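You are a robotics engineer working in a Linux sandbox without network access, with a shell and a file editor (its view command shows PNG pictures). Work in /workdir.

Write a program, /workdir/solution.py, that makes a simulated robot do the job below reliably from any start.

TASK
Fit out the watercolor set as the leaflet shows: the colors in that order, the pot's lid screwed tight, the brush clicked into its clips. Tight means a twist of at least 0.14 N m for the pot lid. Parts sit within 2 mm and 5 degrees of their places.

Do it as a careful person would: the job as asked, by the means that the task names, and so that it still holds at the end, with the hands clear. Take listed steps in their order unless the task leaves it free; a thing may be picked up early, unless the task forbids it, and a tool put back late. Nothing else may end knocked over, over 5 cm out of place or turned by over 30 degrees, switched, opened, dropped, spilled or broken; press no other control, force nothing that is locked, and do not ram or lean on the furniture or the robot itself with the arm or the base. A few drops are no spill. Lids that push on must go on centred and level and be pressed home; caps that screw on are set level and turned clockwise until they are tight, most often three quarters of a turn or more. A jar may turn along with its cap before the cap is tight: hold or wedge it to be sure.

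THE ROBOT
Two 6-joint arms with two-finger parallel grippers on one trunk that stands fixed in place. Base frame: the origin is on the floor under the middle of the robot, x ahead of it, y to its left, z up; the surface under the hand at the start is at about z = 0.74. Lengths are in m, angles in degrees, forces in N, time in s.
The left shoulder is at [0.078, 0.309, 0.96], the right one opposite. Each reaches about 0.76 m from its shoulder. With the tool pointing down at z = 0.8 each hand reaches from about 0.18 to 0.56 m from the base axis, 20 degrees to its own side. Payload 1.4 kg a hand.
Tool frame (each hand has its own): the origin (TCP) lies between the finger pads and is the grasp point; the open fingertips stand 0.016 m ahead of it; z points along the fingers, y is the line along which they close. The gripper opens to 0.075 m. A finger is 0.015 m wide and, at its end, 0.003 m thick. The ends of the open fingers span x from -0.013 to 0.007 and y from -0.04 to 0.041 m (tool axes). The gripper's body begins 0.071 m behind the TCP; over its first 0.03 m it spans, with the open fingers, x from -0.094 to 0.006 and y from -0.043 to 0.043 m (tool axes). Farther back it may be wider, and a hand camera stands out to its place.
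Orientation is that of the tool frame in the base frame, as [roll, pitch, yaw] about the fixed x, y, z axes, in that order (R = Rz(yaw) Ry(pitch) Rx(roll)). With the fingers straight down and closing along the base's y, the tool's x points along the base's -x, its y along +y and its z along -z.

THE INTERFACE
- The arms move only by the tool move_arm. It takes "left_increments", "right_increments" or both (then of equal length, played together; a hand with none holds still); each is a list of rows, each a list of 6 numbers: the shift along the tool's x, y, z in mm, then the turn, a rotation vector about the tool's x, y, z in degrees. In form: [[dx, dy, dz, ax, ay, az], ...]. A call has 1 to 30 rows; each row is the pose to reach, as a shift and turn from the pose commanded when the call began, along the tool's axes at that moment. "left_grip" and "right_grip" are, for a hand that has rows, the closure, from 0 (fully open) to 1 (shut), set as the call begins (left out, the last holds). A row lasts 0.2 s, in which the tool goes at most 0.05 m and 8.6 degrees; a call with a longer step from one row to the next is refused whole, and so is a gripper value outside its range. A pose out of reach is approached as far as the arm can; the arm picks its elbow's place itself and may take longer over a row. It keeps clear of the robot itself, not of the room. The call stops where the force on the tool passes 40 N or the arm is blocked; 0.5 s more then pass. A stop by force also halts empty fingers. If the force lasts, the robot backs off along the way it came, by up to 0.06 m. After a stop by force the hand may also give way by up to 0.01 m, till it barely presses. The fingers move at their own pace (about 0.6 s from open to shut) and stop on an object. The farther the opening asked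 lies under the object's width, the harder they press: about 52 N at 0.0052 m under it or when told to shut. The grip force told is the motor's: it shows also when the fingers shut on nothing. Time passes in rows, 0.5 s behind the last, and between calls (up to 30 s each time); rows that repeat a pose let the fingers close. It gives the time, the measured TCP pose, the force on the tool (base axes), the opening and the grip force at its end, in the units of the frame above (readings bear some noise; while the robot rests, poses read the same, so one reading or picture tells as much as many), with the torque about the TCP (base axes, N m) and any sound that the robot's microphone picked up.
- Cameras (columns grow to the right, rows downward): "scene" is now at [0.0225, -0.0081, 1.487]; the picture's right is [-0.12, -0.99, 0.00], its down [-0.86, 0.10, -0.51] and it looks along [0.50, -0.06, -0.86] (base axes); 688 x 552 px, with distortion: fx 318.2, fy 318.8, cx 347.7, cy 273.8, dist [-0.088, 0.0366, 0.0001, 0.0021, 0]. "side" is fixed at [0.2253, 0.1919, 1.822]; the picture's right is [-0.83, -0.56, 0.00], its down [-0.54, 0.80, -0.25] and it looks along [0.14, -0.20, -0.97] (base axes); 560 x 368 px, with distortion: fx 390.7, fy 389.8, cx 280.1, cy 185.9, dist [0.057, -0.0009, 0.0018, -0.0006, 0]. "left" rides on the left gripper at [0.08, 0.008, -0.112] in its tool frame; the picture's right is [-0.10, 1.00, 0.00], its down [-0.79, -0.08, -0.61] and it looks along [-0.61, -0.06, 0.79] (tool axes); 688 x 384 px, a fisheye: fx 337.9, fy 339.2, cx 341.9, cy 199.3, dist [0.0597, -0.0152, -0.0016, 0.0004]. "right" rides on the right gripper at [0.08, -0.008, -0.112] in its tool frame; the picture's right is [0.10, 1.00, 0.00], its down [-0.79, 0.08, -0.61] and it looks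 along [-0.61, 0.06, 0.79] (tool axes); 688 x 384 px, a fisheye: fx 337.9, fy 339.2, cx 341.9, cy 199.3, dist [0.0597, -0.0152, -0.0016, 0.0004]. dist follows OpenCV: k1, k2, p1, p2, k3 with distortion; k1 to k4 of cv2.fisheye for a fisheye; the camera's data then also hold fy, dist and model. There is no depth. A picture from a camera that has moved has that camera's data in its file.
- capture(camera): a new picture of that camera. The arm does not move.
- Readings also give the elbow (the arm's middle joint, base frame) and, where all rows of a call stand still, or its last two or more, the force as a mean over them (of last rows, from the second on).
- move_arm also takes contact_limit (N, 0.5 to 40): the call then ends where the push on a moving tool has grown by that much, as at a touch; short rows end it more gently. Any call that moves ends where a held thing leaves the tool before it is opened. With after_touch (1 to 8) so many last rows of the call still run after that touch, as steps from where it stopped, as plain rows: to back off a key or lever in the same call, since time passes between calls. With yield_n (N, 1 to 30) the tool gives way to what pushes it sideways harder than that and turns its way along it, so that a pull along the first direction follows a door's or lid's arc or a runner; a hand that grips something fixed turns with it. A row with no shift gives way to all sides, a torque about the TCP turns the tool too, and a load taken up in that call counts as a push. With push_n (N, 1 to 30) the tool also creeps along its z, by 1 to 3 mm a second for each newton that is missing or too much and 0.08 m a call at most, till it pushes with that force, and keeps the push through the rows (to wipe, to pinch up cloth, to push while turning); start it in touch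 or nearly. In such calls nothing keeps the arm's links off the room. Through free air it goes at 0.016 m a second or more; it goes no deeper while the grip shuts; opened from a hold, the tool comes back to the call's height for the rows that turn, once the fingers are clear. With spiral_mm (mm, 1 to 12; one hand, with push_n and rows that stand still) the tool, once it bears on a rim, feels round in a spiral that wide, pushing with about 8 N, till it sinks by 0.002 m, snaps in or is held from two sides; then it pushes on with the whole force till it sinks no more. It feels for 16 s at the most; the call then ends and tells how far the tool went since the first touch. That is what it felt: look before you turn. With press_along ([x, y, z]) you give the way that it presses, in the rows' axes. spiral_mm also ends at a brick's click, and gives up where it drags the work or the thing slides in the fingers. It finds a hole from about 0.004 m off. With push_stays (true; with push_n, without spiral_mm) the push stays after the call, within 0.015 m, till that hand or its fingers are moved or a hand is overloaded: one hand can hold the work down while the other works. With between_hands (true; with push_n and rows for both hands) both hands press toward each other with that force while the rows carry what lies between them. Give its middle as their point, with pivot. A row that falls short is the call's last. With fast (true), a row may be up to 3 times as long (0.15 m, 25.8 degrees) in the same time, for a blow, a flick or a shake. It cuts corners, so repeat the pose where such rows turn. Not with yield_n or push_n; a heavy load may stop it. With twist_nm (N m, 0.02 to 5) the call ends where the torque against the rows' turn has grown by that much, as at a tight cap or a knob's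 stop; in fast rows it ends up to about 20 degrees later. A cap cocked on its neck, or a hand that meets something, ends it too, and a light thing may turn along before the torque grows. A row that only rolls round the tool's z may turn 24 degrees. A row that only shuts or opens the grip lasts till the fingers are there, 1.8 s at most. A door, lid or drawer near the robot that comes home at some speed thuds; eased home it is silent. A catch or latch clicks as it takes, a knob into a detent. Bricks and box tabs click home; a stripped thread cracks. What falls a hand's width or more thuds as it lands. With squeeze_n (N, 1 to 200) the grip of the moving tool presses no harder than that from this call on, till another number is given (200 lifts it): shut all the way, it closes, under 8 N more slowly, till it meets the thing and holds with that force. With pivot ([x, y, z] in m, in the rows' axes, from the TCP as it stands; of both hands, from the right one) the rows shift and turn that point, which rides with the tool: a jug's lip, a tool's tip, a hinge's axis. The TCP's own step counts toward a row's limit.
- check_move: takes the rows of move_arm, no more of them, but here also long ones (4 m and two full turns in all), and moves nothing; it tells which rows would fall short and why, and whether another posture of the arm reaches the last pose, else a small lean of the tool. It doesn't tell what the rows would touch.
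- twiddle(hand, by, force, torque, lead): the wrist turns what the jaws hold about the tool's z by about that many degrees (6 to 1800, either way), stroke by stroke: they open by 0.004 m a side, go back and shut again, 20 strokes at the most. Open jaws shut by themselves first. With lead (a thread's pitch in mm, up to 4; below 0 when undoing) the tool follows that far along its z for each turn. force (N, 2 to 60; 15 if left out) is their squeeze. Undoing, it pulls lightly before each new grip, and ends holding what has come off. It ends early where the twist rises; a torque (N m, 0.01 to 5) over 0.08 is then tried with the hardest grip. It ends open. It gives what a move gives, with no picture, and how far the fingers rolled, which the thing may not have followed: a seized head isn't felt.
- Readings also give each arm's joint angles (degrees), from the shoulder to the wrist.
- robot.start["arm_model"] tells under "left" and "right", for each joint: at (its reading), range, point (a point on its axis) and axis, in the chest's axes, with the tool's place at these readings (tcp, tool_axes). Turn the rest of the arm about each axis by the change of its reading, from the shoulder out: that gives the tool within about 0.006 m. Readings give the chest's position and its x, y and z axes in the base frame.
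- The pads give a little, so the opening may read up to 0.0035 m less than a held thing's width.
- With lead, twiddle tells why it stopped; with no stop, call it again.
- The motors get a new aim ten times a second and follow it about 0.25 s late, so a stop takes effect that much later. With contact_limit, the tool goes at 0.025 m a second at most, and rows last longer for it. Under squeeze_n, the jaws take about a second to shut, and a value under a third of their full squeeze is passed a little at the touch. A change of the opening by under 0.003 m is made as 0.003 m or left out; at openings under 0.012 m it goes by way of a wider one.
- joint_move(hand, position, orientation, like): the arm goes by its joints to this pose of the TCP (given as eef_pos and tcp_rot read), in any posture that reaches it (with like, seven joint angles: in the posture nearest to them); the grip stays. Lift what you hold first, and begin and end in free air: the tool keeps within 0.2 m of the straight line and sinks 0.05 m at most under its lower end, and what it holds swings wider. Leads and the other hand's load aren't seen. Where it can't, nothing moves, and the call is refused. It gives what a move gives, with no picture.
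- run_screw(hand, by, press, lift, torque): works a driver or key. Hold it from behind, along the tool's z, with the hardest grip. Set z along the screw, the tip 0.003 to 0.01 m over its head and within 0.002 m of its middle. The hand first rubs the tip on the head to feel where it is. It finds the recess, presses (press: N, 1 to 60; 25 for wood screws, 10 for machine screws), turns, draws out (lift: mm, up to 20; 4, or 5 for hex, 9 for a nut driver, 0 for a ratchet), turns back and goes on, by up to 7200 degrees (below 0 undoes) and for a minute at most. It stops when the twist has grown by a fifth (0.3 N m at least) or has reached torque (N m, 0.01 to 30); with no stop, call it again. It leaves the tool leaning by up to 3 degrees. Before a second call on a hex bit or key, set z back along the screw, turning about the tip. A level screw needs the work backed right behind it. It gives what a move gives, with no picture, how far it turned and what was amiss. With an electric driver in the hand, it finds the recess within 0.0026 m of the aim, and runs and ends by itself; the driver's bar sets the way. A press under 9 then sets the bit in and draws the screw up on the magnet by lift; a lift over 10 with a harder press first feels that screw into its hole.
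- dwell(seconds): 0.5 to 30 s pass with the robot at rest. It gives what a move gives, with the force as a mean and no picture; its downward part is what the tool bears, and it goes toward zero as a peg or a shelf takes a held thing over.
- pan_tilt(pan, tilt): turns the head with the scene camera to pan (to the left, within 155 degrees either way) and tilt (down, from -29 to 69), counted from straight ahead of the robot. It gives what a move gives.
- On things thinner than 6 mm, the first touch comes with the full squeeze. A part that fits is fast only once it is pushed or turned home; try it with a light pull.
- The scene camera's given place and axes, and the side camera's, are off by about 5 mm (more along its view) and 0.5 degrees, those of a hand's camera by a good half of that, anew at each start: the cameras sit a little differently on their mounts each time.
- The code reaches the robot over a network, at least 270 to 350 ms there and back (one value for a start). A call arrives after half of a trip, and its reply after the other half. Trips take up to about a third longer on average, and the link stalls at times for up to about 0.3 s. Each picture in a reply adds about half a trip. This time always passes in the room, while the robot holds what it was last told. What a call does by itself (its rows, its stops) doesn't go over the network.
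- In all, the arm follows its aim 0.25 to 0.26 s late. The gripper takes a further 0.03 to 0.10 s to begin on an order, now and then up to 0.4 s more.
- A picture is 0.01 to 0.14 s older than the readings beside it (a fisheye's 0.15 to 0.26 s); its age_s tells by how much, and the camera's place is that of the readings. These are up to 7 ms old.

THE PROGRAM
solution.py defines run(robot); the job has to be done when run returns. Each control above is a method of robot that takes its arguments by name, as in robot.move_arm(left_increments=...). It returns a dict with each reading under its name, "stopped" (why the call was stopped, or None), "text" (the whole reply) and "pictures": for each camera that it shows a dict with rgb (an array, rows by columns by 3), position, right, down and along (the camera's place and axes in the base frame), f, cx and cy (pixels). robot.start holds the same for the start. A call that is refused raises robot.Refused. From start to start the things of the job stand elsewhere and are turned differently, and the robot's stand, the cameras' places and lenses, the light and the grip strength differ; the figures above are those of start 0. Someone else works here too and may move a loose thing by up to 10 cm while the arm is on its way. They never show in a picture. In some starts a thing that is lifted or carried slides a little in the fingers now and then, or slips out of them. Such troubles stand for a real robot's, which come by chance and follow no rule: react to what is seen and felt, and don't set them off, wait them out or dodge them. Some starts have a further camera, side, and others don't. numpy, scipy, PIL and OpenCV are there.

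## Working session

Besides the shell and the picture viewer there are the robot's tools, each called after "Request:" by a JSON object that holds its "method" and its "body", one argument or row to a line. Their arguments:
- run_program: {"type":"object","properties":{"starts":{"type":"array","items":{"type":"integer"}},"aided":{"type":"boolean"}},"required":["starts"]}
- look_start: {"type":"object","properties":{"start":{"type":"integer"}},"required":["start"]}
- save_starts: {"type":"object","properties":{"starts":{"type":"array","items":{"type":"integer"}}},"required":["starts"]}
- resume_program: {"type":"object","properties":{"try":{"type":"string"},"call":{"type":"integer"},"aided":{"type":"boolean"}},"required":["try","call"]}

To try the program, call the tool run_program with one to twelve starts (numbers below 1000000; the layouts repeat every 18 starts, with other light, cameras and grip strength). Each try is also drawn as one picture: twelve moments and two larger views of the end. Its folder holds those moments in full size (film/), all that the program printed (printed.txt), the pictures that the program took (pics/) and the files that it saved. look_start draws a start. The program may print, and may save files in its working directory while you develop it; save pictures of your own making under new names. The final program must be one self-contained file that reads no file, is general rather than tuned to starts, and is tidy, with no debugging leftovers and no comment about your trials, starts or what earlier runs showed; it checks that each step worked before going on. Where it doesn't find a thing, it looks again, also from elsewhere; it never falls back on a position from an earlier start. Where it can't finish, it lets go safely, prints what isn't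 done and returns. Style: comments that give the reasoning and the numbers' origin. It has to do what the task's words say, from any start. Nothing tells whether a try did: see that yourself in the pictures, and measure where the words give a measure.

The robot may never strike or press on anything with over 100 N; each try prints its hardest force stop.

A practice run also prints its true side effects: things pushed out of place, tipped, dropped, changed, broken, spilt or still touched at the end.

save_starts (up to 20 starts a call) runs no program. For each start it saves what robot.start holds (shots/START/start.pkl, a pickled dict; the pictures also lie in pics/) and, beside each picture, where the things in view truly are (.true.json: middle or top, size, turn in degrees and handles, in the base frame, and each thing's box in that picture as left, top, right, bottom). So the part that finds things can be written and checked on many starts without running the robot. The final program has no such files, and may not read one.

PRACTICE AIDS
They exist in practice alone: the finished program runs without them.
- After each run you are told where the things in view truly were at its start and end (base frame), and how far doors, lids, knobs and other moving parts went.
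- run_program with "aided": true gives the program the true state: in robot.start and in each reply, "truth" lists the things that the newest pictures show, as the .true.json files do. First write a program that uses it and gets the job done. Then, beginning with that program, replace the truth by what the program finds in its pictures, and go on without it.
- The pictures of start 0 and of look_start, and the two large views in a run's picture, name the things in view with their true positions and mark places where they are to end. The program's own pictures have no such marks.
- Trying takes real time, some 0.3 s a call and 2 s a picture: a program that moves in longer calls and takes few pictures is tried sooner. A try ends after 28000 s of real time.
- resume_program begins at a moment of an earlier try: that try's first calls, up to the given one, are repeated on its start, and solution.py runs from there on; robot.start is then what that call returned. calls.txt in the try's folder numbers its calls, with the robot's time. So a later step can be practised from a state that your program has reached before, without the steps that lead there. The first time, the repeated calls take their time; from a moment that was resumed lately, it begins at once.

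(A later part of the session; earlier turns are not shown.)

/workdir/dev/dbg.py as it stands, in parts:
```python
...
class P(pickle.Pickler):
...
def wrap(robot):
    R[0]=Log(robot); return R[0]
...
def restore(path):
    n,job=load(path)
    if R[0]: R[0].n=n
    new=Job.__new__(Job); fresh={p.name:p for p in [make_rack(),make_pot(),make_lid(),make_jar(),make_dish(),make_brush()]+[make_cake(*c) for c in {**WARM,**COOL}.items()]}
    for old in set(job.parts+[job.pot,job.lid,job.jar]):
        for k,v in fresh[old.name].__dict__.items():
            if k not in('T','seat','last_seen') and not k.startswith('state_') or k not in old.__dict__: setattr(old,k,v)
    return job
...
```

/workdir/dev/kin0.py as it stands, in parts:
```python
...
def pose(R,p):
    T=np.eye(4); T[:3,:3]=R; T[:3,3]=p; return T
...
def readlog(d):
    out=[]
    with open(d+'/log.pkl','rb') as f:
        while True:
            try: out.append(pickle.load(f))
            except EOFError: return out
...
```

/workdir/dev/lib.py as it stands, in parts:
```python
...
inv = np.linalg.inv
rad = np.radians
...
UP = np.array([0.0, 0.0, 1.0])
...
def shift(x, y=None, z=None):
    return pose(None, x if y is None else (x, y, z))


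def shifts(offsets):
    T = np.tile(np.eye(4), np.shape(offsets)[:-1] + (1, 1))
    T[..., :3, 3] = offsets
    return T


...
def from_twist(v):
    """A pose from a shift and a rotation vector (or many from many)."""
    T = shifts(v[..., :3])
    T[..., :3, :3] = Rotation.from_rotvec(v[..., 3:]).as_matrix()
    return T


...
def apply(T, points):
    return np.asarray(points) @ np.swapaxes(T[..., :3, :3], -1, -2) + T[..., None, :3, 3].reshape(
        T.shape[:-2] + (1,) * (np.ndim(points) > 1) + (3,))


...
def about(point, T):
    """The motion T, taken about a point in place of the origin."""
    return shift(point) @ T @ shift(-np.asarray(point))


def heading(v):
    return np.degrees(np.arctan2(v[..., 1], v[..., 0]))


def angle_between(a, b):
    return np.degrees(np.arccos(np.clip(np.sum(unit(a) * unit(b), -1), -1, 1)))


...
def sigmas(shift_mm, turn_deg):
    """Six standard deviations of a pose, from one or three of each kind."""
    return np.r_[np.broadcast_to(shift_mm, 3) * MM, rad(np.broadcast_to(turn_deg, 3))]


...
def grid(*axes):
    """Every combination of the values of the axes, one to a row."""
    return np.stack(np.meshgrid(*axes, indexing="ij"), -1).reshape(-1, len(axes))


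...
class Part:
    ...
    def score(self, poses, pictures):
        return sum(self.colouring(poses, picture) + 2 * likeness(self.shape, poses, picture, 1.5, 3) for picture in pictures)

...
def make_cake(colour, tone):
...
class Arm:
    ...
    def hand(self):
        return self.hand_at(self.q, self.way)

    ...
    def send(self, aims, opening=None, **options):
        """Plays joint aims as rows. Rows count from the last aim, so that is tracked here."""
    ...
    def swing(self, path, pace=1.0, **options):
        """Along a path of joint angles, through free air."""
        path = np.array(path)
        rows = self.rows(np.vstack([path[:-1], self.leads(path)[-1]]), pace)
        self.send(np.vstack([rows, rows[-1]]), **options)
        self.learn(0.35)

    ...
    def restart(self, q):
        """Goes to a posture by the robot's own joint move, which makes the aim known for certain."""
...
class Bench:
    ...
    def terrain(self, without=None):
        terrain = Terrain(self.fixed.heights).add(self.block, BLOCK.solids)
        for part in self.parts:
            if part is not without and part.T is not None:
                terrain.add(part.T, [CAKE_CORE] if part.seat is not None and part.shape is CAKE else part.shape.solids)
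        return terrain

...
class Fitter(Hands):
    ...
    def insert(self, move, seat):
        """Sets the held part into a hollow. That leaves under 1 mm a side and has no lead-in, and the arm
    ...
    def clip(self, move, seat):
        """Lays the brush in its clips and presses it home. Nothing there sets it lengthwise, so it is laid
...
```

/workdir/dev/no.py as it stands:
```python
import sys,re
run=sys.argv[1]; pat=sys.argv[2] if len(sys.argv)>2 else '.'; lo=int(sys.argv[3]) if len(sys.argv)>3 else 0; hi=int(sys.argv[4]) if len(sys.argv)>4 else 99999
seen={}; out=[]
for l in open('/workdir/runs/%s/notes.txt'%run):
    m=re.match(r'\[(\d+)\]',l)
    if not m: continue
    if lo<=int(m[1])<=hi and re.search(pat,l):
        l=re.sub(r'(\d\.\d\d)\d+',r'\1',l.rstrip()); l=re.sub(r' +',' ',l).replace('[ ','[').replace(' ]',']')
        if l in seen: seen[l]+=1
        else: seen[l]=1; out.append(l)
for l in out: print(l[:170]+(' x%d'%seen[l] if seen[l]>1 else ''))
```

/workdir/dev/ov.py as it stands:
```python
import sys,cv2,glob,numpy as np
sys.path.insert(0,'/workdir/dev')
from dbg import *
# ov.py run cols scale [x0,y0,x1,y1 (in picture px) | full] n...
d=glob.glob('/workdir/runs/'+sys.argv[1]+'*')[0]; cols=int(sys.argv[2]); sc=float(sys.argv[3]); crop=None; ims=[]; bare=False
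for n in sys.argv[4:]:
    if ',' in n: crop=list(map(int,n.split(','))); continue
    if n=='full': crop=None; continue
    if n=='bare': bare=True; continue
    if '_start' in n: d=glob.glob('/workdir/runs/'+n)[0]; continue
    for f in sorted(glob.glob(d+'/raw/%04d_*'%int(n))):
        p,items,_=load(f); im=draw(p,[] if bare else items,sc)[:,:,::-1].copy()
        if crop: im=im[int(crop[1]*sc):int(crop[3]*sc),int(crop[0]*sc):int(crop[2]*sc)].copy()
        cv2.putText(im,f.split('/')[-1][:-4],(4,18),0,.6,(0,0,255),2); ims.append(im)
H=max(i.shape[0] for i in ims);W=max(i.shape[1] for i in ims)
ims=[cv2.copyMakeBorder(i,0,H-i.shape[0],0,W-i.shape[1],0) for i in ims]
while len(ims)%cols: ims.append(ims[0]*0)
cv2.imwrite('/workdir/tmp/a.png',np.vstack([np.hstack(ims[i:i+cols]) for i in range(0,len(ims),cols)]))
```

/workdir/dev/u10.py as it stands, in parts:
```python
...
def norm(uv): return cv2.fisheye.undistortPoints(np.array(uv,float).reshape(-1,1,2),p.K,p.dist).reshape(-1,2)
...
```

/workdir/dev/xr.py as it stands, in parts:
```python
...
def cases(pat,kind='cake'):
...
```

View /workdir/tmp/a.png

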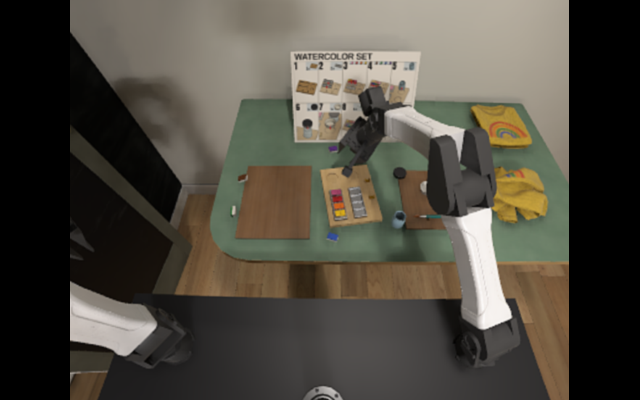

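```bash
cd /workdir/dev; cat > xm.py <<'E'
"""is the arm at rest when a picture is taken?"""
from dbg import *
import kin0,glob,sys
rows=[]
for d in sorted(glob.glob('/workdir/runs/'+sys.argv[1])):
    L=[(nm,kw,r) for nm,kw,r in kin0.readlog(d) if isinstance(r,dict) and 'n' in r]
    for a,b in zip(L,L[1:]):
        if b[0]=='capture' and a[0]=='move_arm':
            s=b[1]['camera']
            if s not in('left','right') or s+'_increments' not in a[1]: continue
            r=a[2]; T=pose(Rotation.from_euler('xyz',r[s+'_tcp_rot'],degrees=True).as_matrix(),r[s+'_eef_pos'])
            c=apply(inv(T),np.array(b[2]['pictures'][s]['position']))*1e3
            rows.append((int(d.split('start')[1]),b[2]['n'],s=='left',*c,*np.array(r[s+'_joint angles'])[[1,3,4]],len(a[1][s+'_increments']),r[s+'_eef_pos'][0]))
A=np.array(rows); e=np.zeros(len(A))
for st in set(A[:,0]):
    for s in(0,1):
        m=(A[:,0]==st)&(A[:,2]==s)
        if m.any(): e[m]=np.linalg.norm(A[m,3:6]-np.median(A[m,3:6],0),axis=1)
print(len(A),np.percentile(e,[50,90,95,99,100]))
for lo,hi in((15,30),(30,40),(40,50),(50,60),(60,80),(80,100),(100,170)):
    m=(A[:,7]>=lo)&(A[:,7]<hi); print('elbow',lo,hi,m.sum(),np.percentile(e[m],[50,90,100]) if m.any() else '')
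for i in np.argsort(-e)[:22]: print(A[i,:3].astype(int),'%.1f'%e[i],A[i,6:])
E
python xm.py '023*'
```

```text
2219 [0.5 1.2 1.5 2.5 7.6]
elbow 15 30 70 [0.7 2.5 7.6]
elbow 30 40 218 [0.6 1.3 5.1]
elbow 40 50 255 [0.5 1.  4.1]
elbow 50 60 290 [0.5 1.1 4.2]
elbow 60 80 467 [0.6 1.2 3.8]
elbow 80 100 436 [0.5 1.3 2.7]
elbow 100 170 483 [0.5 1.1 3. ]
[ 12 464   0] 7.6 [80.3 25.7 20.6  8.   0.7]
[ 12 409   0] 6.2 [79.9 27.5 20.1  8.   0.7]
[ 12 436   0] 5.1 [79.4 30.2 19.3  7.   0.7]
[ 12 346   0] 4.2 [53.9 51.4 60.5 13.   0.5]
[ 12 358   0] 4.2 [78.5 33.6 18.6  7.   0.7]
[ 15 189   1] 4.1 [69.5 45.2 27.6  8.   0.7]
[ 15 213   1] 4.0 [70.7 44.6 28.4  6.   0.7]
[  0 184   0] 3.8 [48.7 69.3 42.6 11.   0.5]
[ 12 450   0] 3.7 [79.9 29.  20.   8.   0.7]
[ 12 382   0] 3.4 [69.4 49.2 14.3  8.   0.7]
[ 17 715   1] 3.0 [ -6.7 139.7 -59.6  12.    0.4]
[  9 677   1] 3.0 [64.6 56.6 46.3 10.   0.5]
[  9 675   1] 2.9 [ 42.2 102.9  19.3  10.    0.4]
[ 15 161   0] 2.7 [76.2 27.8 71.5 10.   0.6]
[ 15 163   0] 2.7 [58.2 69.1 46.  10.   0.5]
[ 9 18  1] 2.7 [42.6 81.3 32.6 15.   0.4]
[  0 442   0] 2.7 [76.2 28.4 65.2 11.   0.6]
[  9 670   1] 2.6 [70.7 59.7 37.9 11.   0.5]
[ 2 35  1] 2.6 [48.7 54.5 71.6 11.   0.6]
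[  9 528   1] 2.6 [50.3 77.8  1.2 11.   0.7]
[ 15 153   0] 2.6 [71.  25.3 77.1 10.   0.5]
[ 15 211   1] 2.6 [74.8 27.4 42.2  7.   0.7]
```

```bash
cd /workdir; cp solution.py dev/driver_full.py; cat solution.py; cat > solution.py <<'E'
import numpy as np
def run(robot):
    for k in range(9):
        r=robot.capture(camera='right'); p=r['pictures']['right']; im=p['rgb'].astype(float)[:260,250:470]
        m=(im[...,2]>im[...,1]*1.35)&(im[...,0]>im[...,1]*1.15)&(im[...,2]>45)
        y,x=np.nonzero(m); print(k,r.get('clock'),np.round(np.array(p['position'])*1e3,1),p['age_s'],np.median(x),np.median(y),len(x))
        if k>=5: r=robot.dwell(seconds=0.5); print(r['clock'],r['right_joint angles'],r['right_force'])
E
```

```text
import sys; sys.path.insert(0,'/workdir/dev')
from dbg import *
def run(robot):
    def go():
        job=Job(wrap(robot)); job.explore(); job.fit_out(); job.review(); job.finish(); note('UNDONE',job.undone())
    guarded(go,3600,14)
```

Request:
{"method": "resume_program", "body": {
  "try": "023_start12",
  "call": 422
}}

```text
start 12: the program ran to its end; ended at 886 s after 13 calls; force stops 0; side effects: none; picture: runs/024_start12/film.png
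truly, at the start (base frame, m): paint set block middle [0.508, -0.08, 0.755], turned 9.0 degrees; pan rack middle [0.53, 0.154, 0.754], turned -89.0 degrees; pan rack middle [0.615, 0.133, 0.754], turned -178.0 degrees; watercolor cake middle [0.456, 0.127, 0.755], turned -92.0 degrees; watercolor cake middle [0.363, 0.196, 0.755], turned 84.0 degrees; watercolor cake middle [0.456, 0.179, 0.755], turned -86.0 degrees; watercolor cake middle [0.703, 0.076, 0.747], turned -70.0 degrees; watercolor cake middle [0.7, -0.032, 0.747], turned -169.0 degrees; watercolor cake middle [0.361, -0.025, 0.747], turned -17.0 degrees; watercolor cake middle [0.44, 0.28, 0.749], turned -95.0 degrees; watercolor cake middle [0.567, 0.272, 0.752], turned -179.0 degrees; water pot middle [0.412, -0.22, 0.763], turned 107.0 degrees; mixing dish middle [0.528, -0.33, 0.757], turned 12.0 degrees; pot lid middle [0.592, -0.251, 0.754], turned 69.0 degrees; travel brush middle [0.425, -0.335, 0.761], turned -90.0 degrees; pan board middle [0.49, 0.153, 0.744], turned -89.0 degrees
truly, at the end (base frame, m): paint set block middle [0.508, -0.08, 0.755], turned 9.0 degrees; pan rack middle [0.473, -0.102, 0.759], turned 9.0 degrees; pan rack middle [0.464, -0.042, 0.759], turned -171.0 degrees; watercolor cake middle [0.427, -0.047, 0.768], turned 9.0 degrees; watercolor cake middle [0.452, -0.044, 0.768], turned -172.0 degrees; watercolor cake middle [0.476, -0.04, 0.768], turned 9.0 degrees; watercolor cake middle [0.501, -0.036, 0.768], turned -171.0 degrees; watercolor cake middle [0.701, -0.029, 0.747], turned -169.0 degrees; watercolor cake middle [0.361, -0.025, 0.747], turned -17.0 degrees; watercolor cake middle [0.44, 0.28, 0.749], turned -95.0 degrees; watercolor cake middle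 [0.567, 0.272, 0.752], turned -179.0 degrees; water pot middle [0.412, -0.22, 0.763], turned 107.0 degrees; mixing dish middle [0.528, -0.33, 0.757], turned 12.0 degrees; pot lid middle [0.592, -0.251, 0.754], turned 69.0 degrees; travel brush middle [0.425, -0.335, 0.761], turned -90.0 degrees; leaflet middle [0.836, -0.097, 0.873], turned -89.0 degrees
0 None [562.  -57.9 809.5] 0.262 106.0 183.0 750
1 None [561.9 -57.9 809.3] 0.256 104.0 140.0 1259
2 None [563.3 -57.2 811.4] 0.251 103.0 94.0 1553
3 None [563.3 -57.2 811.4] 0.255 103.0 88.0 1587
4 None [563.3 -57.1 811.4] 0.243 103.0 88.0 1588
5 None [563.3 -57.1 811.4] 0.247 103.0 88.0 1581
880.5 [25.3, 80.4, 0.0, 26.7, 20.8, 98.8, 9.4] [-7.7, -4.1, 1.0]
6 None [563.3 -57.  811.4] 0.247 103.0 88.0 1581
882.3 [25.3, 80.4, 0.0, 26.6, 20.8, 98.8, 9.4] [-7.8, -4.4, 0.8]
7 None [563.4 -56.9 811.4] 0.261 103.0 87.0 1586
884.0 [25.3, 80.4, 0.0, 26.6, 20.9, 98.8, 9.4] [-8.7, -3.7, 0.7]
8 None [563.4 -56.8 811.4] 0.248 103.0 87.0 1583
885.8 [25.3, 80.5, 0.0, 26.6, 20.9, 98.8, 9.4] [-7.6, -4.2, 1.8]
```

```bash
cd /workdir; cat > solution.py <<'E'
import numpy as np, cv2
def run(robot):
    ims=[]
    for k in range(5):
        p=robot.capture(camera='scene')['pictures']['scene']; ims.append(p['rgb']); print(p['age_s'])
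    for k in range(4): print(k,(np.abs(ims[k].astype(int)-ims[-1]).max(-1)>40).sum())
    cv2.imwrite('/workdir/tmp/a.png',cv2.resize(np.hstack([i[40:220,300:480] for i in ims[:4]]),None,fx=2,fy=2)[:,:,::-1])
E
```

```text
(no output)
```

Request:
{"method": "resume_program", "body": {
  "try": "023_start12",
  "call": 422
}}

```text
start 12: the program ran to its end; ended at 879 s after 5 calls; force stops 0; side effects: none; picture: runs/025_start12/film.png
truly, at the start (base frame, m): paint set block middle [0.508, -0.08, 0.755], turned 9.0 degrees; pan rack middle [0.53, 0.154, 0.754], turned -89.0 degrees; pan rack middle [0.615, 0.133, 0.754], turned -178.0 degrees; watercolor cake middle [0.456, 0.127, 0.755], turned -92.0 degrees; watercolor cake middle [0.363, 0.196, 0.755], turned 84.0 degrees; watercolor cake middle [0.456, 0.179, 0.755], turned -86.0 degrees; watercolor cake middle [0.703, 0.076, 0.747], turned -70.0 degrees; watercolor cake middle [0.7, -0.032, 0.747], turned -169.0 degrees; watercolor cake middle [0.361, -0.025, 0.747], turned -17.0 degrees; watercolor cake middle [0.44, 0.28, 0.749], turned -95.0 degrees; watercolor cake middle [0.567, 0.272, 0.752], turned -179.0 degrees; water pot middle [0.412, -0.22, 0.763], turned 107.0 degrees; mixing dish middle [0.528, -0.33, 0.757], turned 12.0 degrees; pot lid middle [0.592, -0.251, 0.754], turned 69.0 degrees; travel brush middle [0.425, -0.335, 0.761], turned -90.0 degrees; pan board middle [0.49, 0.153, 0.744], turned -89.0 degrees
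truly, at the end (base frame, m): paint set block middle [0.508, -0.08, 0.755], turned 9.0 degrees; pan rack middle [0.473, -0.102, 0.759], turned 9.0 degrees; pan rack middle [0.464, -0.042, 0.759], turned -171.0 degrees; watercolor cake middle [0.427, -0.047, 0.768], turned 9.0 degrees; watercolor cake middle [0.452, -0.044, 0.768], turned -172.0 degrees; watercolor cake middle [0.476, -0.04, 0.768], turned 9.0 degrees; watercolor cake middle [0.501, -0.036, 0.768], turned -171.0 degrees; watercolor cake middle [0.701, -0.029, 0.747], turned -169.0 degrees; watercolor cake middle [0.361, -0.025, 0.747], turned -17.0 degrees; watercolor cake middle [0.44, 0.28, 0.749], turned -95.0 degrees; watercolor cake middle [0.567, 0.272, 0.752], turned -179.0 degrees; water pot middle [0.412, -0.22, 0.763], turned 107.0 degrees; mixing dish middle [0.528, -0.33, 0.757], turned 12.0 degrees; pot lid middle [0.592, -0.251, 0.754], turned 69.0 degrees; travel brush middle [0.425, -0.335, 0.761], turned -90.0 degrees; leaflet middle [0.836, -0.097, 0.873], turned -89.0 degrees
0.027
0.032
0.049
0.021
0.051
0 2150
1 769
2 1
3 1
```

View /workdir/tmp/a.png

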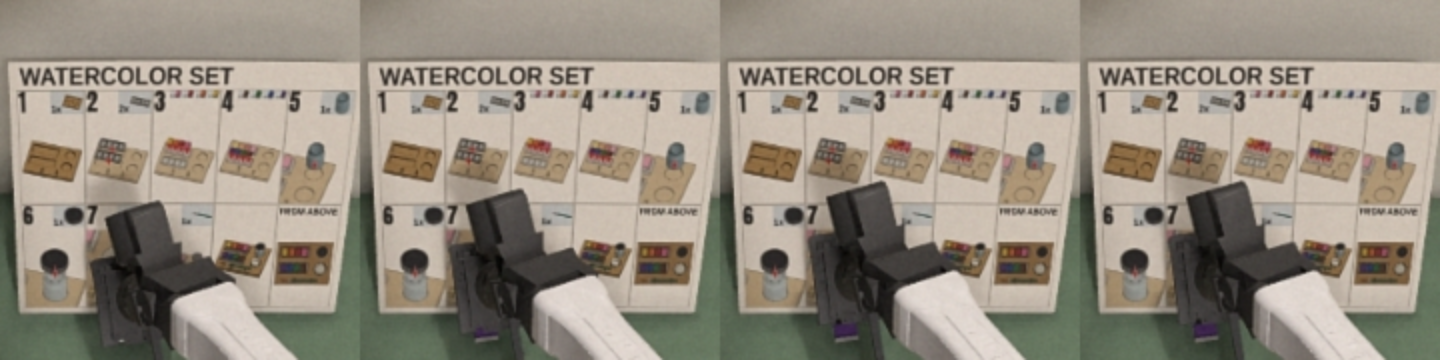

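```bash
cd /workdir; cat > solution.py <<'E'
import sys,glob; sys.path.insert(0,'/workdir/dev')
from dbg import *
def flow(a,b):
    a,b=[cv2.cvtColor(x,cv2.COLOR_RGB2GRAY) for x in (a,b)]
    p=cv2.goodFeaturesToTrack(b[:130],80,.01,8); q,ok,_=cv2.calcOpticalFlowPyrLK(b,a,p,None,maxLevel=4)
    return np.median((q-p)[ok[:,0]>0,0],0)
def run(robot):
    wrap(robot); job=restore(sorted(glob.glob('/workdir/runs/023_start12/ck_*'))[-1]); arm=job.arms[1]
    arm.restart(rad([20,50,60,20,95,0]))
    def go(a,b,pace=1,n=4):
        arm.swing([rad(a)],.6); arm.send([arm.aim]*5); arm.swing([rad(b)],pace)
        ims=[robot.capture(camera='right')['pictures']['right']['rgb'] for _ in range(n)]
        print(a[1:4],b[1:4],pace,'z %.0f'%(arm.hand[2,3]*1e3),np.array([flow(i,ims[-1]) for i in ims[:-1]]).round(1).tolist())
    A,B=[16,55,56,12,92,3],[25,73,29,22,99,9]
    go(A,B); go(A,B,.5); go(A,B,.25); go(B,A)
    go([25,73,56-15,22,99,9],[25,73,29,22,99,9])
    go([25,55,29,22,99,9],[25,73,29,22,99,9])
    go([25,73,29,22,99,9],[25,55,29,22,99,9])
    go([25,40,75,22,99,9],[25,58,48,22,99,9])
    go([25,25,100,32,99,9],[25,43,73,32,99,9])
    go([25,5,120,42,99,9],[25,23,93,42,99,9])
E
sed -n 1,30p src/p5_kin.py
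```

```text
# ----------------------------------------------------------------------------
# Kinematics: a turning base, three parallel hinges, a wrist yaw and a roll
# ----------------------------------------------------------------------------

class Kinematics:
    """The arm as its motors reckon it. Angles are radians; arrays of poses or angles are fine."""

    MIDDLE = rad([0, 0, 90, 0, 90, 0])      # upper arm upright, forearm and tool straight ahead

    def __init__(self, model, chest):
        moving = [0, 1, 3, 4, 5, 6]         # the third joint of the readings is a dummy
        at = rad(np.array(model["at"])[moving])
        self.low, self.high = rad(np.array(model["range"])[moving]).T
        points, axes = np.array(model["point"])[moving] + chest, unit(np.array(model["axis"])[moving])
        # Carry the joints to the middle posture, where the links' measures can be read off.
        T = np.eye(4)
        for i in range(6):
            point, axis = points[i].copy(), axes[i].copy()
            points[i], axes[i] = apply(T, point), T[:3, :3] @ axis
            T = T @ about(point, from_twist(np.r_[0, 0, 0, axis * (self.MIDDLE[i] - at[i])]))
        tcp = apply(T, np.array(model["tcp"]) + chest)
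        self.sign = np.sign([axes[0, 2], axes[1, 1], axes[2, 1], axes[3, 1], axes[4, 2], axes[5, 0]])
        self.foot = np.array([points[0, 0], points[1:5, 1].mean(), points[1, 2]])
        self.shoulder = points[1, 0] - points[0, 0]
        self.upper = points[2, 2] - points[1, 2]
        self.fore = (points[3] - points[2]) * [1, 0, 1]
        self.wrist = points[4, 0] - points[3, 0]
        self.tool = shift(tcp[0] - points[4, 0], 0, tcp[2] - points[5, 2]) @ ry(90)

    def frames(self, q):
```

Request:
{"method": "resume_program", "body": {
  "try": "023_start12",
  "call": 420
}}

```text
start 12: the program ran to its end; ended at 966 s after 71 calls; force stops 0; side effects: none; picture: runs/026_start12/film.png
truly, at the start (base frame, m): paint set block middle [0.508, -0.08, 0.755], turned 9.0 degrees; pan rack middle [0.53, 0.154, 0.754], turned -89.0 degrees; pan rack middle [0.615, 0.133, 0.754], turned -178.0 degrees; watercolor cake middle [0.456, 0.127, 0.755], turned -92.0 degrees; watercolor cake middle [0.363, 0.196, 0.755], turned 84.0 degrees; watercolor cake middle [0.456, 0.179, 0.755], turned -86.0 degrees; watercolor cake middle [0.703, 0.076, 0.747], turned -70.0 degrees; watercolor cake middle [0.7, -0.032, 0.747], turned -169.0 degrees; watercolor cake middle [0.361, -0.025, 0.747], turned -17.0 degrees; watercolor cake middle [0.44, 0.28, 0.749], turned -95.0 degrees; watercolor cake middle [0.567, 0.272, 0.752], turned -179.0 degrees; water pot middle [0.412, -0.22, 0.763], turned 107.0 degrees; mixing dish middle [0.528, -0.33, 0.757], turned 12.0 degrees; pot lid middle [0.592, -0.251, 0.754], turned 69.0 degrees; travel brush middle [0.425, -0.335, 0.761], turned -90.0 degrees; pan board middle [0.49, 0.153, 0.744], turned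 -89.0 degrees
truly, at the end (base frame, m): paint set block middle [0.508, -0.08, 0.755], turned 9.0 degrees; pan rack middle [0.473, -0.102, 0.759], turned 9.0 degrees; pan rack middle [0.464, -0.042, 0.759], turned -171.0 degrees; watercolor cake middle [0.427, -0.047, 0.768], turned 9.0 degrees; watercolor cake middle [0.452, -0.044, 0.768], turned -172.0 degrees; watercolor cake middle [0.476, -0.04, 0.768], turned 9.0 degrees; watercolor cake middle [0.501, -0.036, 0.768], turned -171.0 degrees; watercolor cake middle [0.701, -0.029, 0.747], turned -169.0 degrees; watercolor cake middle [0.361, -0.025, 0.747], turned -17.0 degrees; watercolor cake middle [0.44, 0.28, 0.749], turned -95.0 degrees; watercolor cake middle [0.567, 0.272, 0.752], turned -179.0 degrees; water pot middle [0.412, -0.22, 0.763], turned 107.0 degrees; mixing dish middle [0.528, -0.33, 0.757], turned 12.0 degrees; pot lid middle [0.592, -0.251, 0.754], turned 69.0 degrees; travel brush middle [0.425, -0.335, 0.761], turned -90.0 degrees; brush and pot board middle [0.5, -0.345, 0.751], turned -90.0 degrees
[55, 56, 12] [73, 29, 22] 1 z 869 [[2.200000047683716, 20.799999237060547], [0.10000000149011612, 0.5], [0.0, 0.10000000149011612]]
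[55, 56, 12] [73, 29, 22] 0.5 z 857 [[2.799999952316284, 30.100000381469727], [-0.0, 0.10000000149011612], [-0.0, 0.0]]
[55, 56, 12] [73, 29, 22] 0.25 z 868 [[0.10000000149011612, 0.10000000149011612], [0.10000000149011612, 0.10000000149011612], [0.0, 0.0]]
[73, 29, 22] [55, 56, 12] 1 z 904 [[2.5999999046325684, -23.799999237060547], [-0.10000000149011612, -0.10000000149011612], [-0.10000000149011612, -0.0]]
[73, 41, 22] [73, 29, 22] 1 z 859 [[2.0, 20.299999237060547], [-0.0, 0.0], [-0.0, -0.0]]
[55, 29, 22] [73, 29, 22] 1 z 856 [[0.0, 0.0], [-0.0, 0.0], [0.0, 0.0]]
[73, 29, 22] [55, 29, 22] 1 z 1091 [[0.6000000238418579, 8.600000381469727], [-0.0, -0.0], [-0.0, -0.0]]
[40, 75, 22] [58, 48, 22] 1 z 899 [[0.10000000149011612, 0.10000000149011612], [0.10000000149011612, 0.10000000149011612], [-0.0, -0.0]]
[25, 100, 32] [43, 73, 32] 1 z 868 [[-0.0, -0.10000000149011612], [0.10000000149011612, 0.30000001192092896], [0.10000000149011612, 0.20000000298023224]]
[5, 120, 42] [23, 93, 42] 1 z 906 [[-0.0, 0.10000000149011612], [-0.0, 0.10000000149011612], [-0.0, 0.0]]
```

```bash
cd /workdir/dev; for s in 13 14 15 16 17 9 6; do echo == $s; python no.py 023_start$s 'TROUBLE' | sed 's/TROUBLE //; s/the //g' | tr '\n' ';' | cut -c1-620; echo; done; python - <<'E'
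from dbg import *
import glob
for f in sorted(glob.glob('../runs/023_start14/ck_*'))[1:2]:
    job=restore(f); print(f,job.block[:3,3],heading(job.block[:3,0]))
    for p in job.parts: print(p.name,None if p.T is None else (p.centre*1e3,round(heading(p.T[:3,0])),round(angle_between(p.T[:3,2],UP))),end='; ')
    t=job.terrain(); h=np.clip((t.heights-.74)*5000,0,255).astype(np.uint8)[100:400,200:600]
    cv2.imwrite('../tmp/a.png',cv2.resize(h[::-1,::-1],None,fx=2,fy=2,interpolation=0))
E
```

```text
== 13
[141] rack lies otherwise than was thought;[154] rack lies otherwise than was thought;[250] orange cake doesn't sit in fingers;[267] orange cake doesn't sit in fingers;[285] orange cake doesn't sit in fingers;[305] fingers don't get hold of orange cake;[316] orange cake doesn't sit in fingers;[336] orange cake doesn't sit in fingers;[354] orange cake doesn't sit in fingers;[373] fingers don't get hold of orange cake;[384] orange cake doesn't sit in fingers;[402] orange cake doesn't sit in fingers;[419] fingers don't get hold of orange cake;[499] fingers don't get hold of pink cake;[499] pink cake is out of reach;

== 14
[80] rack is out of reach x12;[134] blue cake isn't where it was;[360] closed pot doesn't sit in fingers;[386] closed pot doesn't sit in fingers;

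== 15
[153] block doesn't show where it was;[181] yellow cake is out of reach x10;[197] fingers don't get hold of orange cake;[209] fingers don't get hold of orange cake;[221] fingers don't get hold of orange cake;[225] orange cake isn't where it was;

== 16
[148] yellow cake isn't where it was;[162] yellow cake isn't where it was;[254] fingers don't get hold of red cake;[258] red cake lies otherwise than was thought;[271] fingers don't get hold of red cake;[275] red cake lies otherwise than was thought;[311] red cake doesn't go in;[342] red cake is out of reach x6;[453] green cake doesn't go in;[517] brown cake doesn't sit in fingers;

== 17
[313] blue cake doesn't go in;[464] brown cake doesn't go in;[500] pot isn't where it was;[624] closed pot doesn't sit in fingers;[649] closed pot doesn't sit in fingers;[674] closed pot doesn't sit in fingers;

== 9
[219] yellow cake doesn't go in;[258] fingers don't get hold of orange cake;[269] fingers don't get hold of orange cake;[280] fingers don't get hold of orange cake;[293] fingers don't get hold of orange cake;[306] fingers don't get hold of orange cake;[320] fingers don't get hold of orange cake;[335] fingers don't get hold of orange cake;[346] fingers don't get hold of orange cake;[357] fingers don't get hold of orange cake;[368] fingers don't get hold of orange cake;[421] red cake doesn't sit in fingers;[526] fingers don't get hold of blue cake;[537] fingers don't get hold of blue cake;[851] arm was stopped;

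== 6
[156] fingers don't get hold of orange cake;[170] fingers don't get hold of orange cake;[181] fingers don't get hold of orange cake;[192] fingers don't get hold of orange cake;[204] fingers don't get hold of orange cake;[216] fingers don't get hold of orange cake;[230] fingers don't get hold of orange cake;[243] fingers don't get hold of orange cake;[254] fingers don't get hold of orange cake;[268] fingers don't get hold of orange cake;[279] fingers don't get hold of orange cake;[292] fingers don't get hold of orange cake;[326] pink cake isn't where it was;[349] pink cake isn't where it was;

../runs/023_start14/ck_0102.pkl [ 0.5 -0.1  0.7] -84.65868214355739
rack (array([596.9,  -8.1, 746.5]), 90, 0); rack (array([432.2, -26.2, 758.5]), -85, 0); yellow cake (array([395.7, 167.1, 755. ]), 79, 0); orange cake (array([517.2, 305.7, 754.1]), 4, 32); red cake (array([371.5, 215. , 755. ]), 95, 0); pink cake (array([230.6, 185.5, 747.3]), 142, 0); purple cake (array([ 238.5, -161.2,  747. ]), 111, 0); blue cake (array([283.8, 215.3, 755. ]), 21, 0); green cake (array([391.9, 286.3, 751.8]), 149, 0); brown cake (array([515.4, 187.3, 755. ]), 1, 0); pot (array([ 672.2, -292.9,  763. ]), 8, 0); lid (array([ 576. , -242.1,  746.5]), -13, 0); dish (array([ 366. , -290.1,  757.9]), 1, 0); brush (array([ 313.9, -325.4,  760. ]), 103, 90); 
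```

View /workdir/tmp/a.png

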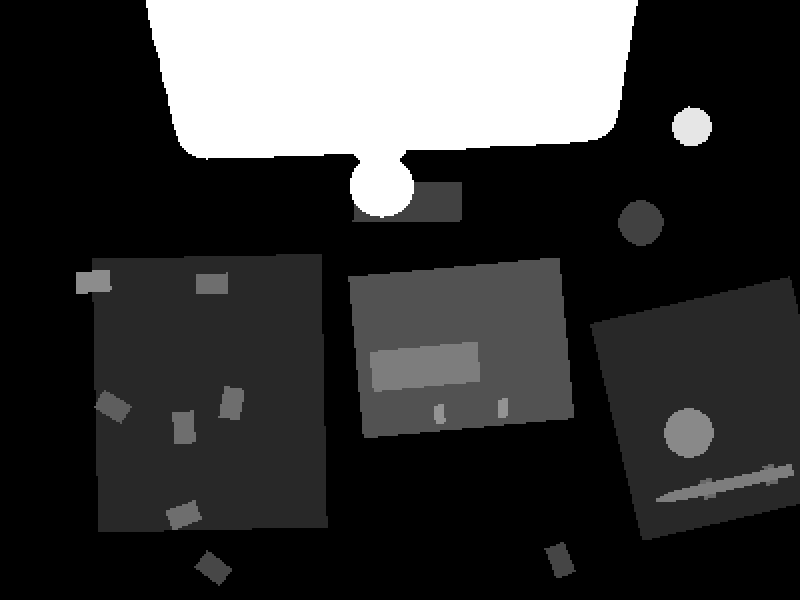

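```bash
cd /workdir/dev; cat > xu.py <<'E'
"""judge by hypotheses"""
from xr import *
import itertools
def perches(part):
    half=part.corners[part.corners[:,2]<MM,:2].max(0); out=[]
    for side in ((1,0),(-1,0),(0,1),(0,-1)):
        s=np.array(side); x,y=s*4.6*MM/(2*half)
        out.append(shift(np.r_[-s*2.5*MM,0])@about(np.r_[s*half,0],from_twist(np.array([0,0,0,-y,x,0]))))
    for side in ((1,1),(-1,1),(1,-1),(-1,-1)): out.append(shift(np.r_[np.array(side)*2.5,4.6]*MM))
    return out
def best(part,H,pics,screens,wob,span=1.5):
    poses=H@shifts(grid(*[np.linspace(-span,span,5)*MM]*2,[0]))[:,None]@rz([-2,0,2]); poses=poses.reshape(-1,4,4)
    T=poses[part.score(poses,pics).argmax()]
    return part.fit(T,pics,(T,np.diag(sigmas((.8,.8,.4),(.3,.3,1.5))**-2.)),radii=(3,2,2),screens=screens,wobble=wob)
if __name__=='__main__':
  rng=np.random.default_rng(0); G=[];B=[]
  for k,(run,n,name,pics,S,screens,tr,tilt) in enumerate(cases(sys.argv[1])):
    if k%2!=int(sys.argv[2]): continue
    part=make_cake(name.split()[0],{**WARM,**COOL}[name.split()[0]]); good=abs(tr[2]-.4)<1.6 and tilt<4; P=perches(part); wob=sigmas(.4,.08)
    def test(S):
        s=best(part,S,pics,screens,wob); o=max(best(part,S@p,pics,screens,wob).support for p in P); return s.support,o
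    a=test(S); par=angle_between(pics[0].T[:3,3]-S[:3,3],pics[-1].T[:3,3]-S[:3,3])
    if not good or a[0]<.55 or a[0]-a[1]<.02: print(run,n,name,'GOOD' if good else 'BAD','%.2f %.2f'%a,len(pics),'par %.0f'%par,tr,tilt)
    if good:
        G.append(a); j=rng.integers(8); b=test(S@inv(P[j])); B.append((*b,j))
        if b[0]>b[1]-.06: print('   fake',run,n,name,j,'%.2f %.2f'%b,'par %.0f'%par)
  G,B=np.array(G),np.array(B); np.set_printoptions(precision=2)
  print(len(G),'good sup',np.percentile(G[:,0],[0,5,50]),'diff',np.percentile(G[:,0]-G[:,1],[0,5,50]),'bad sup',np.percentile(B[:,0],[50,95,100]),'diff',np.percentile(B[:,0]-B[:,1],[50,95,100]))
E
export OMP_NUM_THREADS=1; time (python xu.py '023*' 0 > ../tmp/u0 & python xu.py '023*' 1 >../tmp/u1; wait); cat ../tmp/u0 ../tmp/u1
```

```text
023_start13 477 pink cake BAD 0.47 0.69 2 par 26 [0.9 2.6 3.9] 11
023_start14 164 blue cake GOOD 0.67 0.67 2 par 26 [-1.3 -1.   0.7] 0
023_start14 208 brown cake GOOD 0.68 0.72 2 par 24 [-1.  -0.5  0.6] 0
023_start15 181 yellow cake BAD 0.61 0.58 2 par 29 [ 0.2 -1.2  2.5] 18
023_start17 403 brown cake BAD 0.55 0.66 2 par 26 [3.5 0.7 3.7] 20
   fake 023_start17 493 brown cake 4 0.57 0.61 par 27
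023_start2 497 green cake GOOD 0.63 0.63 2 par 26 [-1.3 -1.2  0.6] 0
023_start4 303 orange cake GOOD 0.61 0.70 2 par 30 [-0.7 -0.7  0.5] 0
   fake 023_start4 303 orange cake 0 0.60 0.61 par 30
023_start4 354 pink cake GOOD 0.56 0.63 2 par 31 [-0.3  0.6  0.4] 0
023_start6 447 pink cake GOOD 0.73 0.72 2 par 31 [ 0.4  0.3 -0.6] 0
023_start9 611 green cake GOOD 0.60 0.63 2 par 24 [-0.5  1.2  0.2] 0
34 good sup [0.56 0.6  0.69] diff [-0.09 -0.05  0.08] bad sup [0.48 0.58 0.6 ] diff [-0.2  -0.07 -0.  ]
023_start0 403 brown cake GOOD 0.61 0.59 2 par 24 [-0.4  0.1  0.2] 0
023_start1 677 red cake GOOD 0.62 0.64 2 par 27 [-0.3 -1.1  0.6] 0
   fake 023_start14 185 green cake 5 0.63 0.68 par 30
023_start16 195 yellow cake GOOD 0.72 0.70 2 par 25 [-0.2  0.7  0.1] 0
023_start16 342 red cake GOOD 0.64 0.69 2 par 26 [-1.1 -0.6  0.5] 0
   fake 023_start16 342 red cake 4 0.58 0.64 par 26
023_start16 484 green cake GOOD 0.69 0.70 2 par 27 [-0.2 -1.1  0.4] 0
023_start17 177 orange cake GOOD 0.59 0.64 2 par 26 [-0.3  0.4  0.1] 0
023_start17 277 blue cake GOOD 0.60 0.63 2 par 29 [-0.5  0.6  0.9] 0
023_start17 427 brown cake GOOD 0.65 0.72 2 par 24 [ 1.  -0.8  0.7] 0
023_start2 187 yellow cake GOOD 0.58 0.69 2 par 26 [-2.   0.9 -0.4] 0
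   fake 023_start2 187 yellow cake 6 0.64 0.61 par 26
023_start4 282 orange cake GOOD 0.60 0.62 2 par 31 [-0.8  0.3  0.5] 0
023_start6 556 green cake GOOD 0.62 0.65 2 par 26 [ 0.2 -0.2  0.7] 0
023_start9 480 pink cake GOOD 0.56 0.58 2 par 29 [-0.4  1.5 -0.2] 0
37 good sup [0.56 0.59 0.67] diff [-0.11 -0.06  0.04] bad sup [0.5  0.61 0.64] diff [-0.19 -0.06  0.03]
real	0m17.839s
user	0m34.239s
sys	0m0.387s
```

```bash
cd /workdir/dev; python no.py 023_start4 'pot|in hand|closed|bite' 440 530 | cut -c1-140; python no.py 023_start4 'locate pot'; python no.py 023_start9 'pot' 0 720| cut -c1-140 | head -12;  ls ../runs/023_start4/raw | sed -n '/^04[7-9]\|^05[0-2]/p' | tr '\n' ' '
```

```text
[455] closed 29.0 of 30 [-0.1 0.5 -0.5 0.2 -0.2 -0.1]
[456] in hand 0.70 0.74 [-0.2 0.1 -0.8 -0.1 -0. 0.1]
[456] bite off 0.3 [0.1 -0.1 -0.3]
[459] in hand 0.68 0.79 [0.2 -0.1 -0.6 -0.1 0.4 0.2]
[462] in hand 0.45 0.59 [-1.6 0.2 0.4 -0.1 4.1 0.1]
[469] MARK pot real 1724 clock 1051.5
[469] PLAN pot right w 38 lean 41 49 cost 3.9 last
[473] inspect pot merit 0.53 0.50 [-1.7 -0.5 -0.4 1. 0. -0.] foot 738.3
[476] closed 36.2 of 38 [1.3 0.9 0.2 -0.3 0.2 -0.1]
[477] in hand 0.45 0.28 [-0.4 0.3 0.7 0.1 0.8 0.2]
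[480] TROUBLE the fingers don't get hold of the pot
[480] PLAN pot right w 38 lean 41 49 cost 4.5 last
[484] inspect pot merit 0.54 0.51 [-1.1 -1.5 0.3 -1.8 -0. -0.] foot 738.9
[488] closed 36.2 of 38 [-0.4 -0.5 0.7 0.1 0.1 -0.1]
[489] in hand 0.51 0.36 [-0.2 0. 0.2 0.3 0.8 0.4]
[489] bite off 0.2 [0.5 0.1 -0.2]
[493] in hand 0.38 0.30 [6. 0. 6. -0.2 -0.4 -0.2]
[493] TROUBLE the pot doesn't sit in the fingers
[495] in hand 0.42 0.30 [5.5 0.1 6.2 -0.2 0.2 -0.2]
[499] PLAN pot right w 38 lean 0 0 cost 0.6 last
[503] inspect pot merit 0.55 0.58 [-4.3 -0.4 -3.4 -0. 0. -0.] foot 748.8
[506] closed 36.4 of 38 [0.4 -1.7 -1.2 -0.1 0.1 0.1]
[507] in hand 0.62 0.56 [-0.4 0.4 1.2 -0. -0.2 -0.]
[507] bite off -2.4 [0.9 0.1 2.4]
[510] in hand 0.50 0.45 [-0.2 -0. 0.6 -0.2 -0.6 0.]
[513] in hand 0.55 0.51 [0.2 -0.2 -0.2 -0.1 -0.5 0.]
[513] TRUE pot [1.1 0.6 0.7] tilt 179 yaw -83.0 [0.75, 0.8]
[516] in hand 0.51 0.47 [0.2 0.1 -0.2 -0.1 -0.2 -0.]
[519] in hand 0.56 0.51 [-0.1 -0.2 0.1 0.1 -0. 0.]
[519] TRUE pot [1.1 0.6 0.7] tilt 178 yaw -84.0 [0.75, 0.8]
[526] JUDGE pot seated 0.48/0.45 free 0.49/0.45 rise 0.8 [1.3 0.3 0.5 -0.9 -0. 0.] [1.2 0.6 0.2 -0.1 0.2 -0.]
[526] TRUE pot [1.1 0.6 0.7] tilt 180 yaw -84.0 [0.75, 0.79]
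[77] locate pot 0.65 [589.1 -261.1 755.6]
[80] locate pot 0.67 [603.4 -411.8 757.8]
[632] MARK pot real 1790 clock 1236.0
[632] PLAN pot right w 38 lean 22 20 cost 8.4 [384.9 13.5 759.]
[640] inspect pot merit 0.65 0.65 [-2.6 -1.5 -2.1 -0.9 0. -0.] foot 737.4
[652] PLAN pot left w 38 lean 41 49 cost 4.0 last
[659] inspect pot merit 0.62 0.61 [-4.5 -4.1 0.4 0. 0. -0.] foot 737.0
[670] TRUE pot [-0.9 0.6 0.7] tilt 1 yaw 9.0 [0.75, 0.8]
[677] JUDGE pot seated 0.80/0.84 free 0.81/0.85 rise 0.5 [-0.6 -0. 0.3 -0.4 0.1 -0.] [-0.6 0.1 0.4 -0.2 0. -0.]
[677] TRUE pot [-0.9 0.6 0.7] tilt 0 yaw 9.0 [0.75, 0.79]
0473_aside.pkl 0473_over.pkl 0477_held.pkl 0484_aside.pkl 0484_over.pkl 0489_held.pkl 0493_held.pkl 0495_held.pkl 0503_aside.pkl 0503_over.pkl 0507_held.pkl 0510_held.pkl 0510_hover.pkl 0513_held.pkl 0516_held.pkl 0516_hover.pkl 0519_held.pkl 0526_judge0.pkl 0526_judge1.pkl 
```

```bash
cd /workdir/dev; python ov.py 023_start4 4 0.9 bare 130,0,560,270 473 503 526 023_start9 640 659 677
```

```text
(no output)
```

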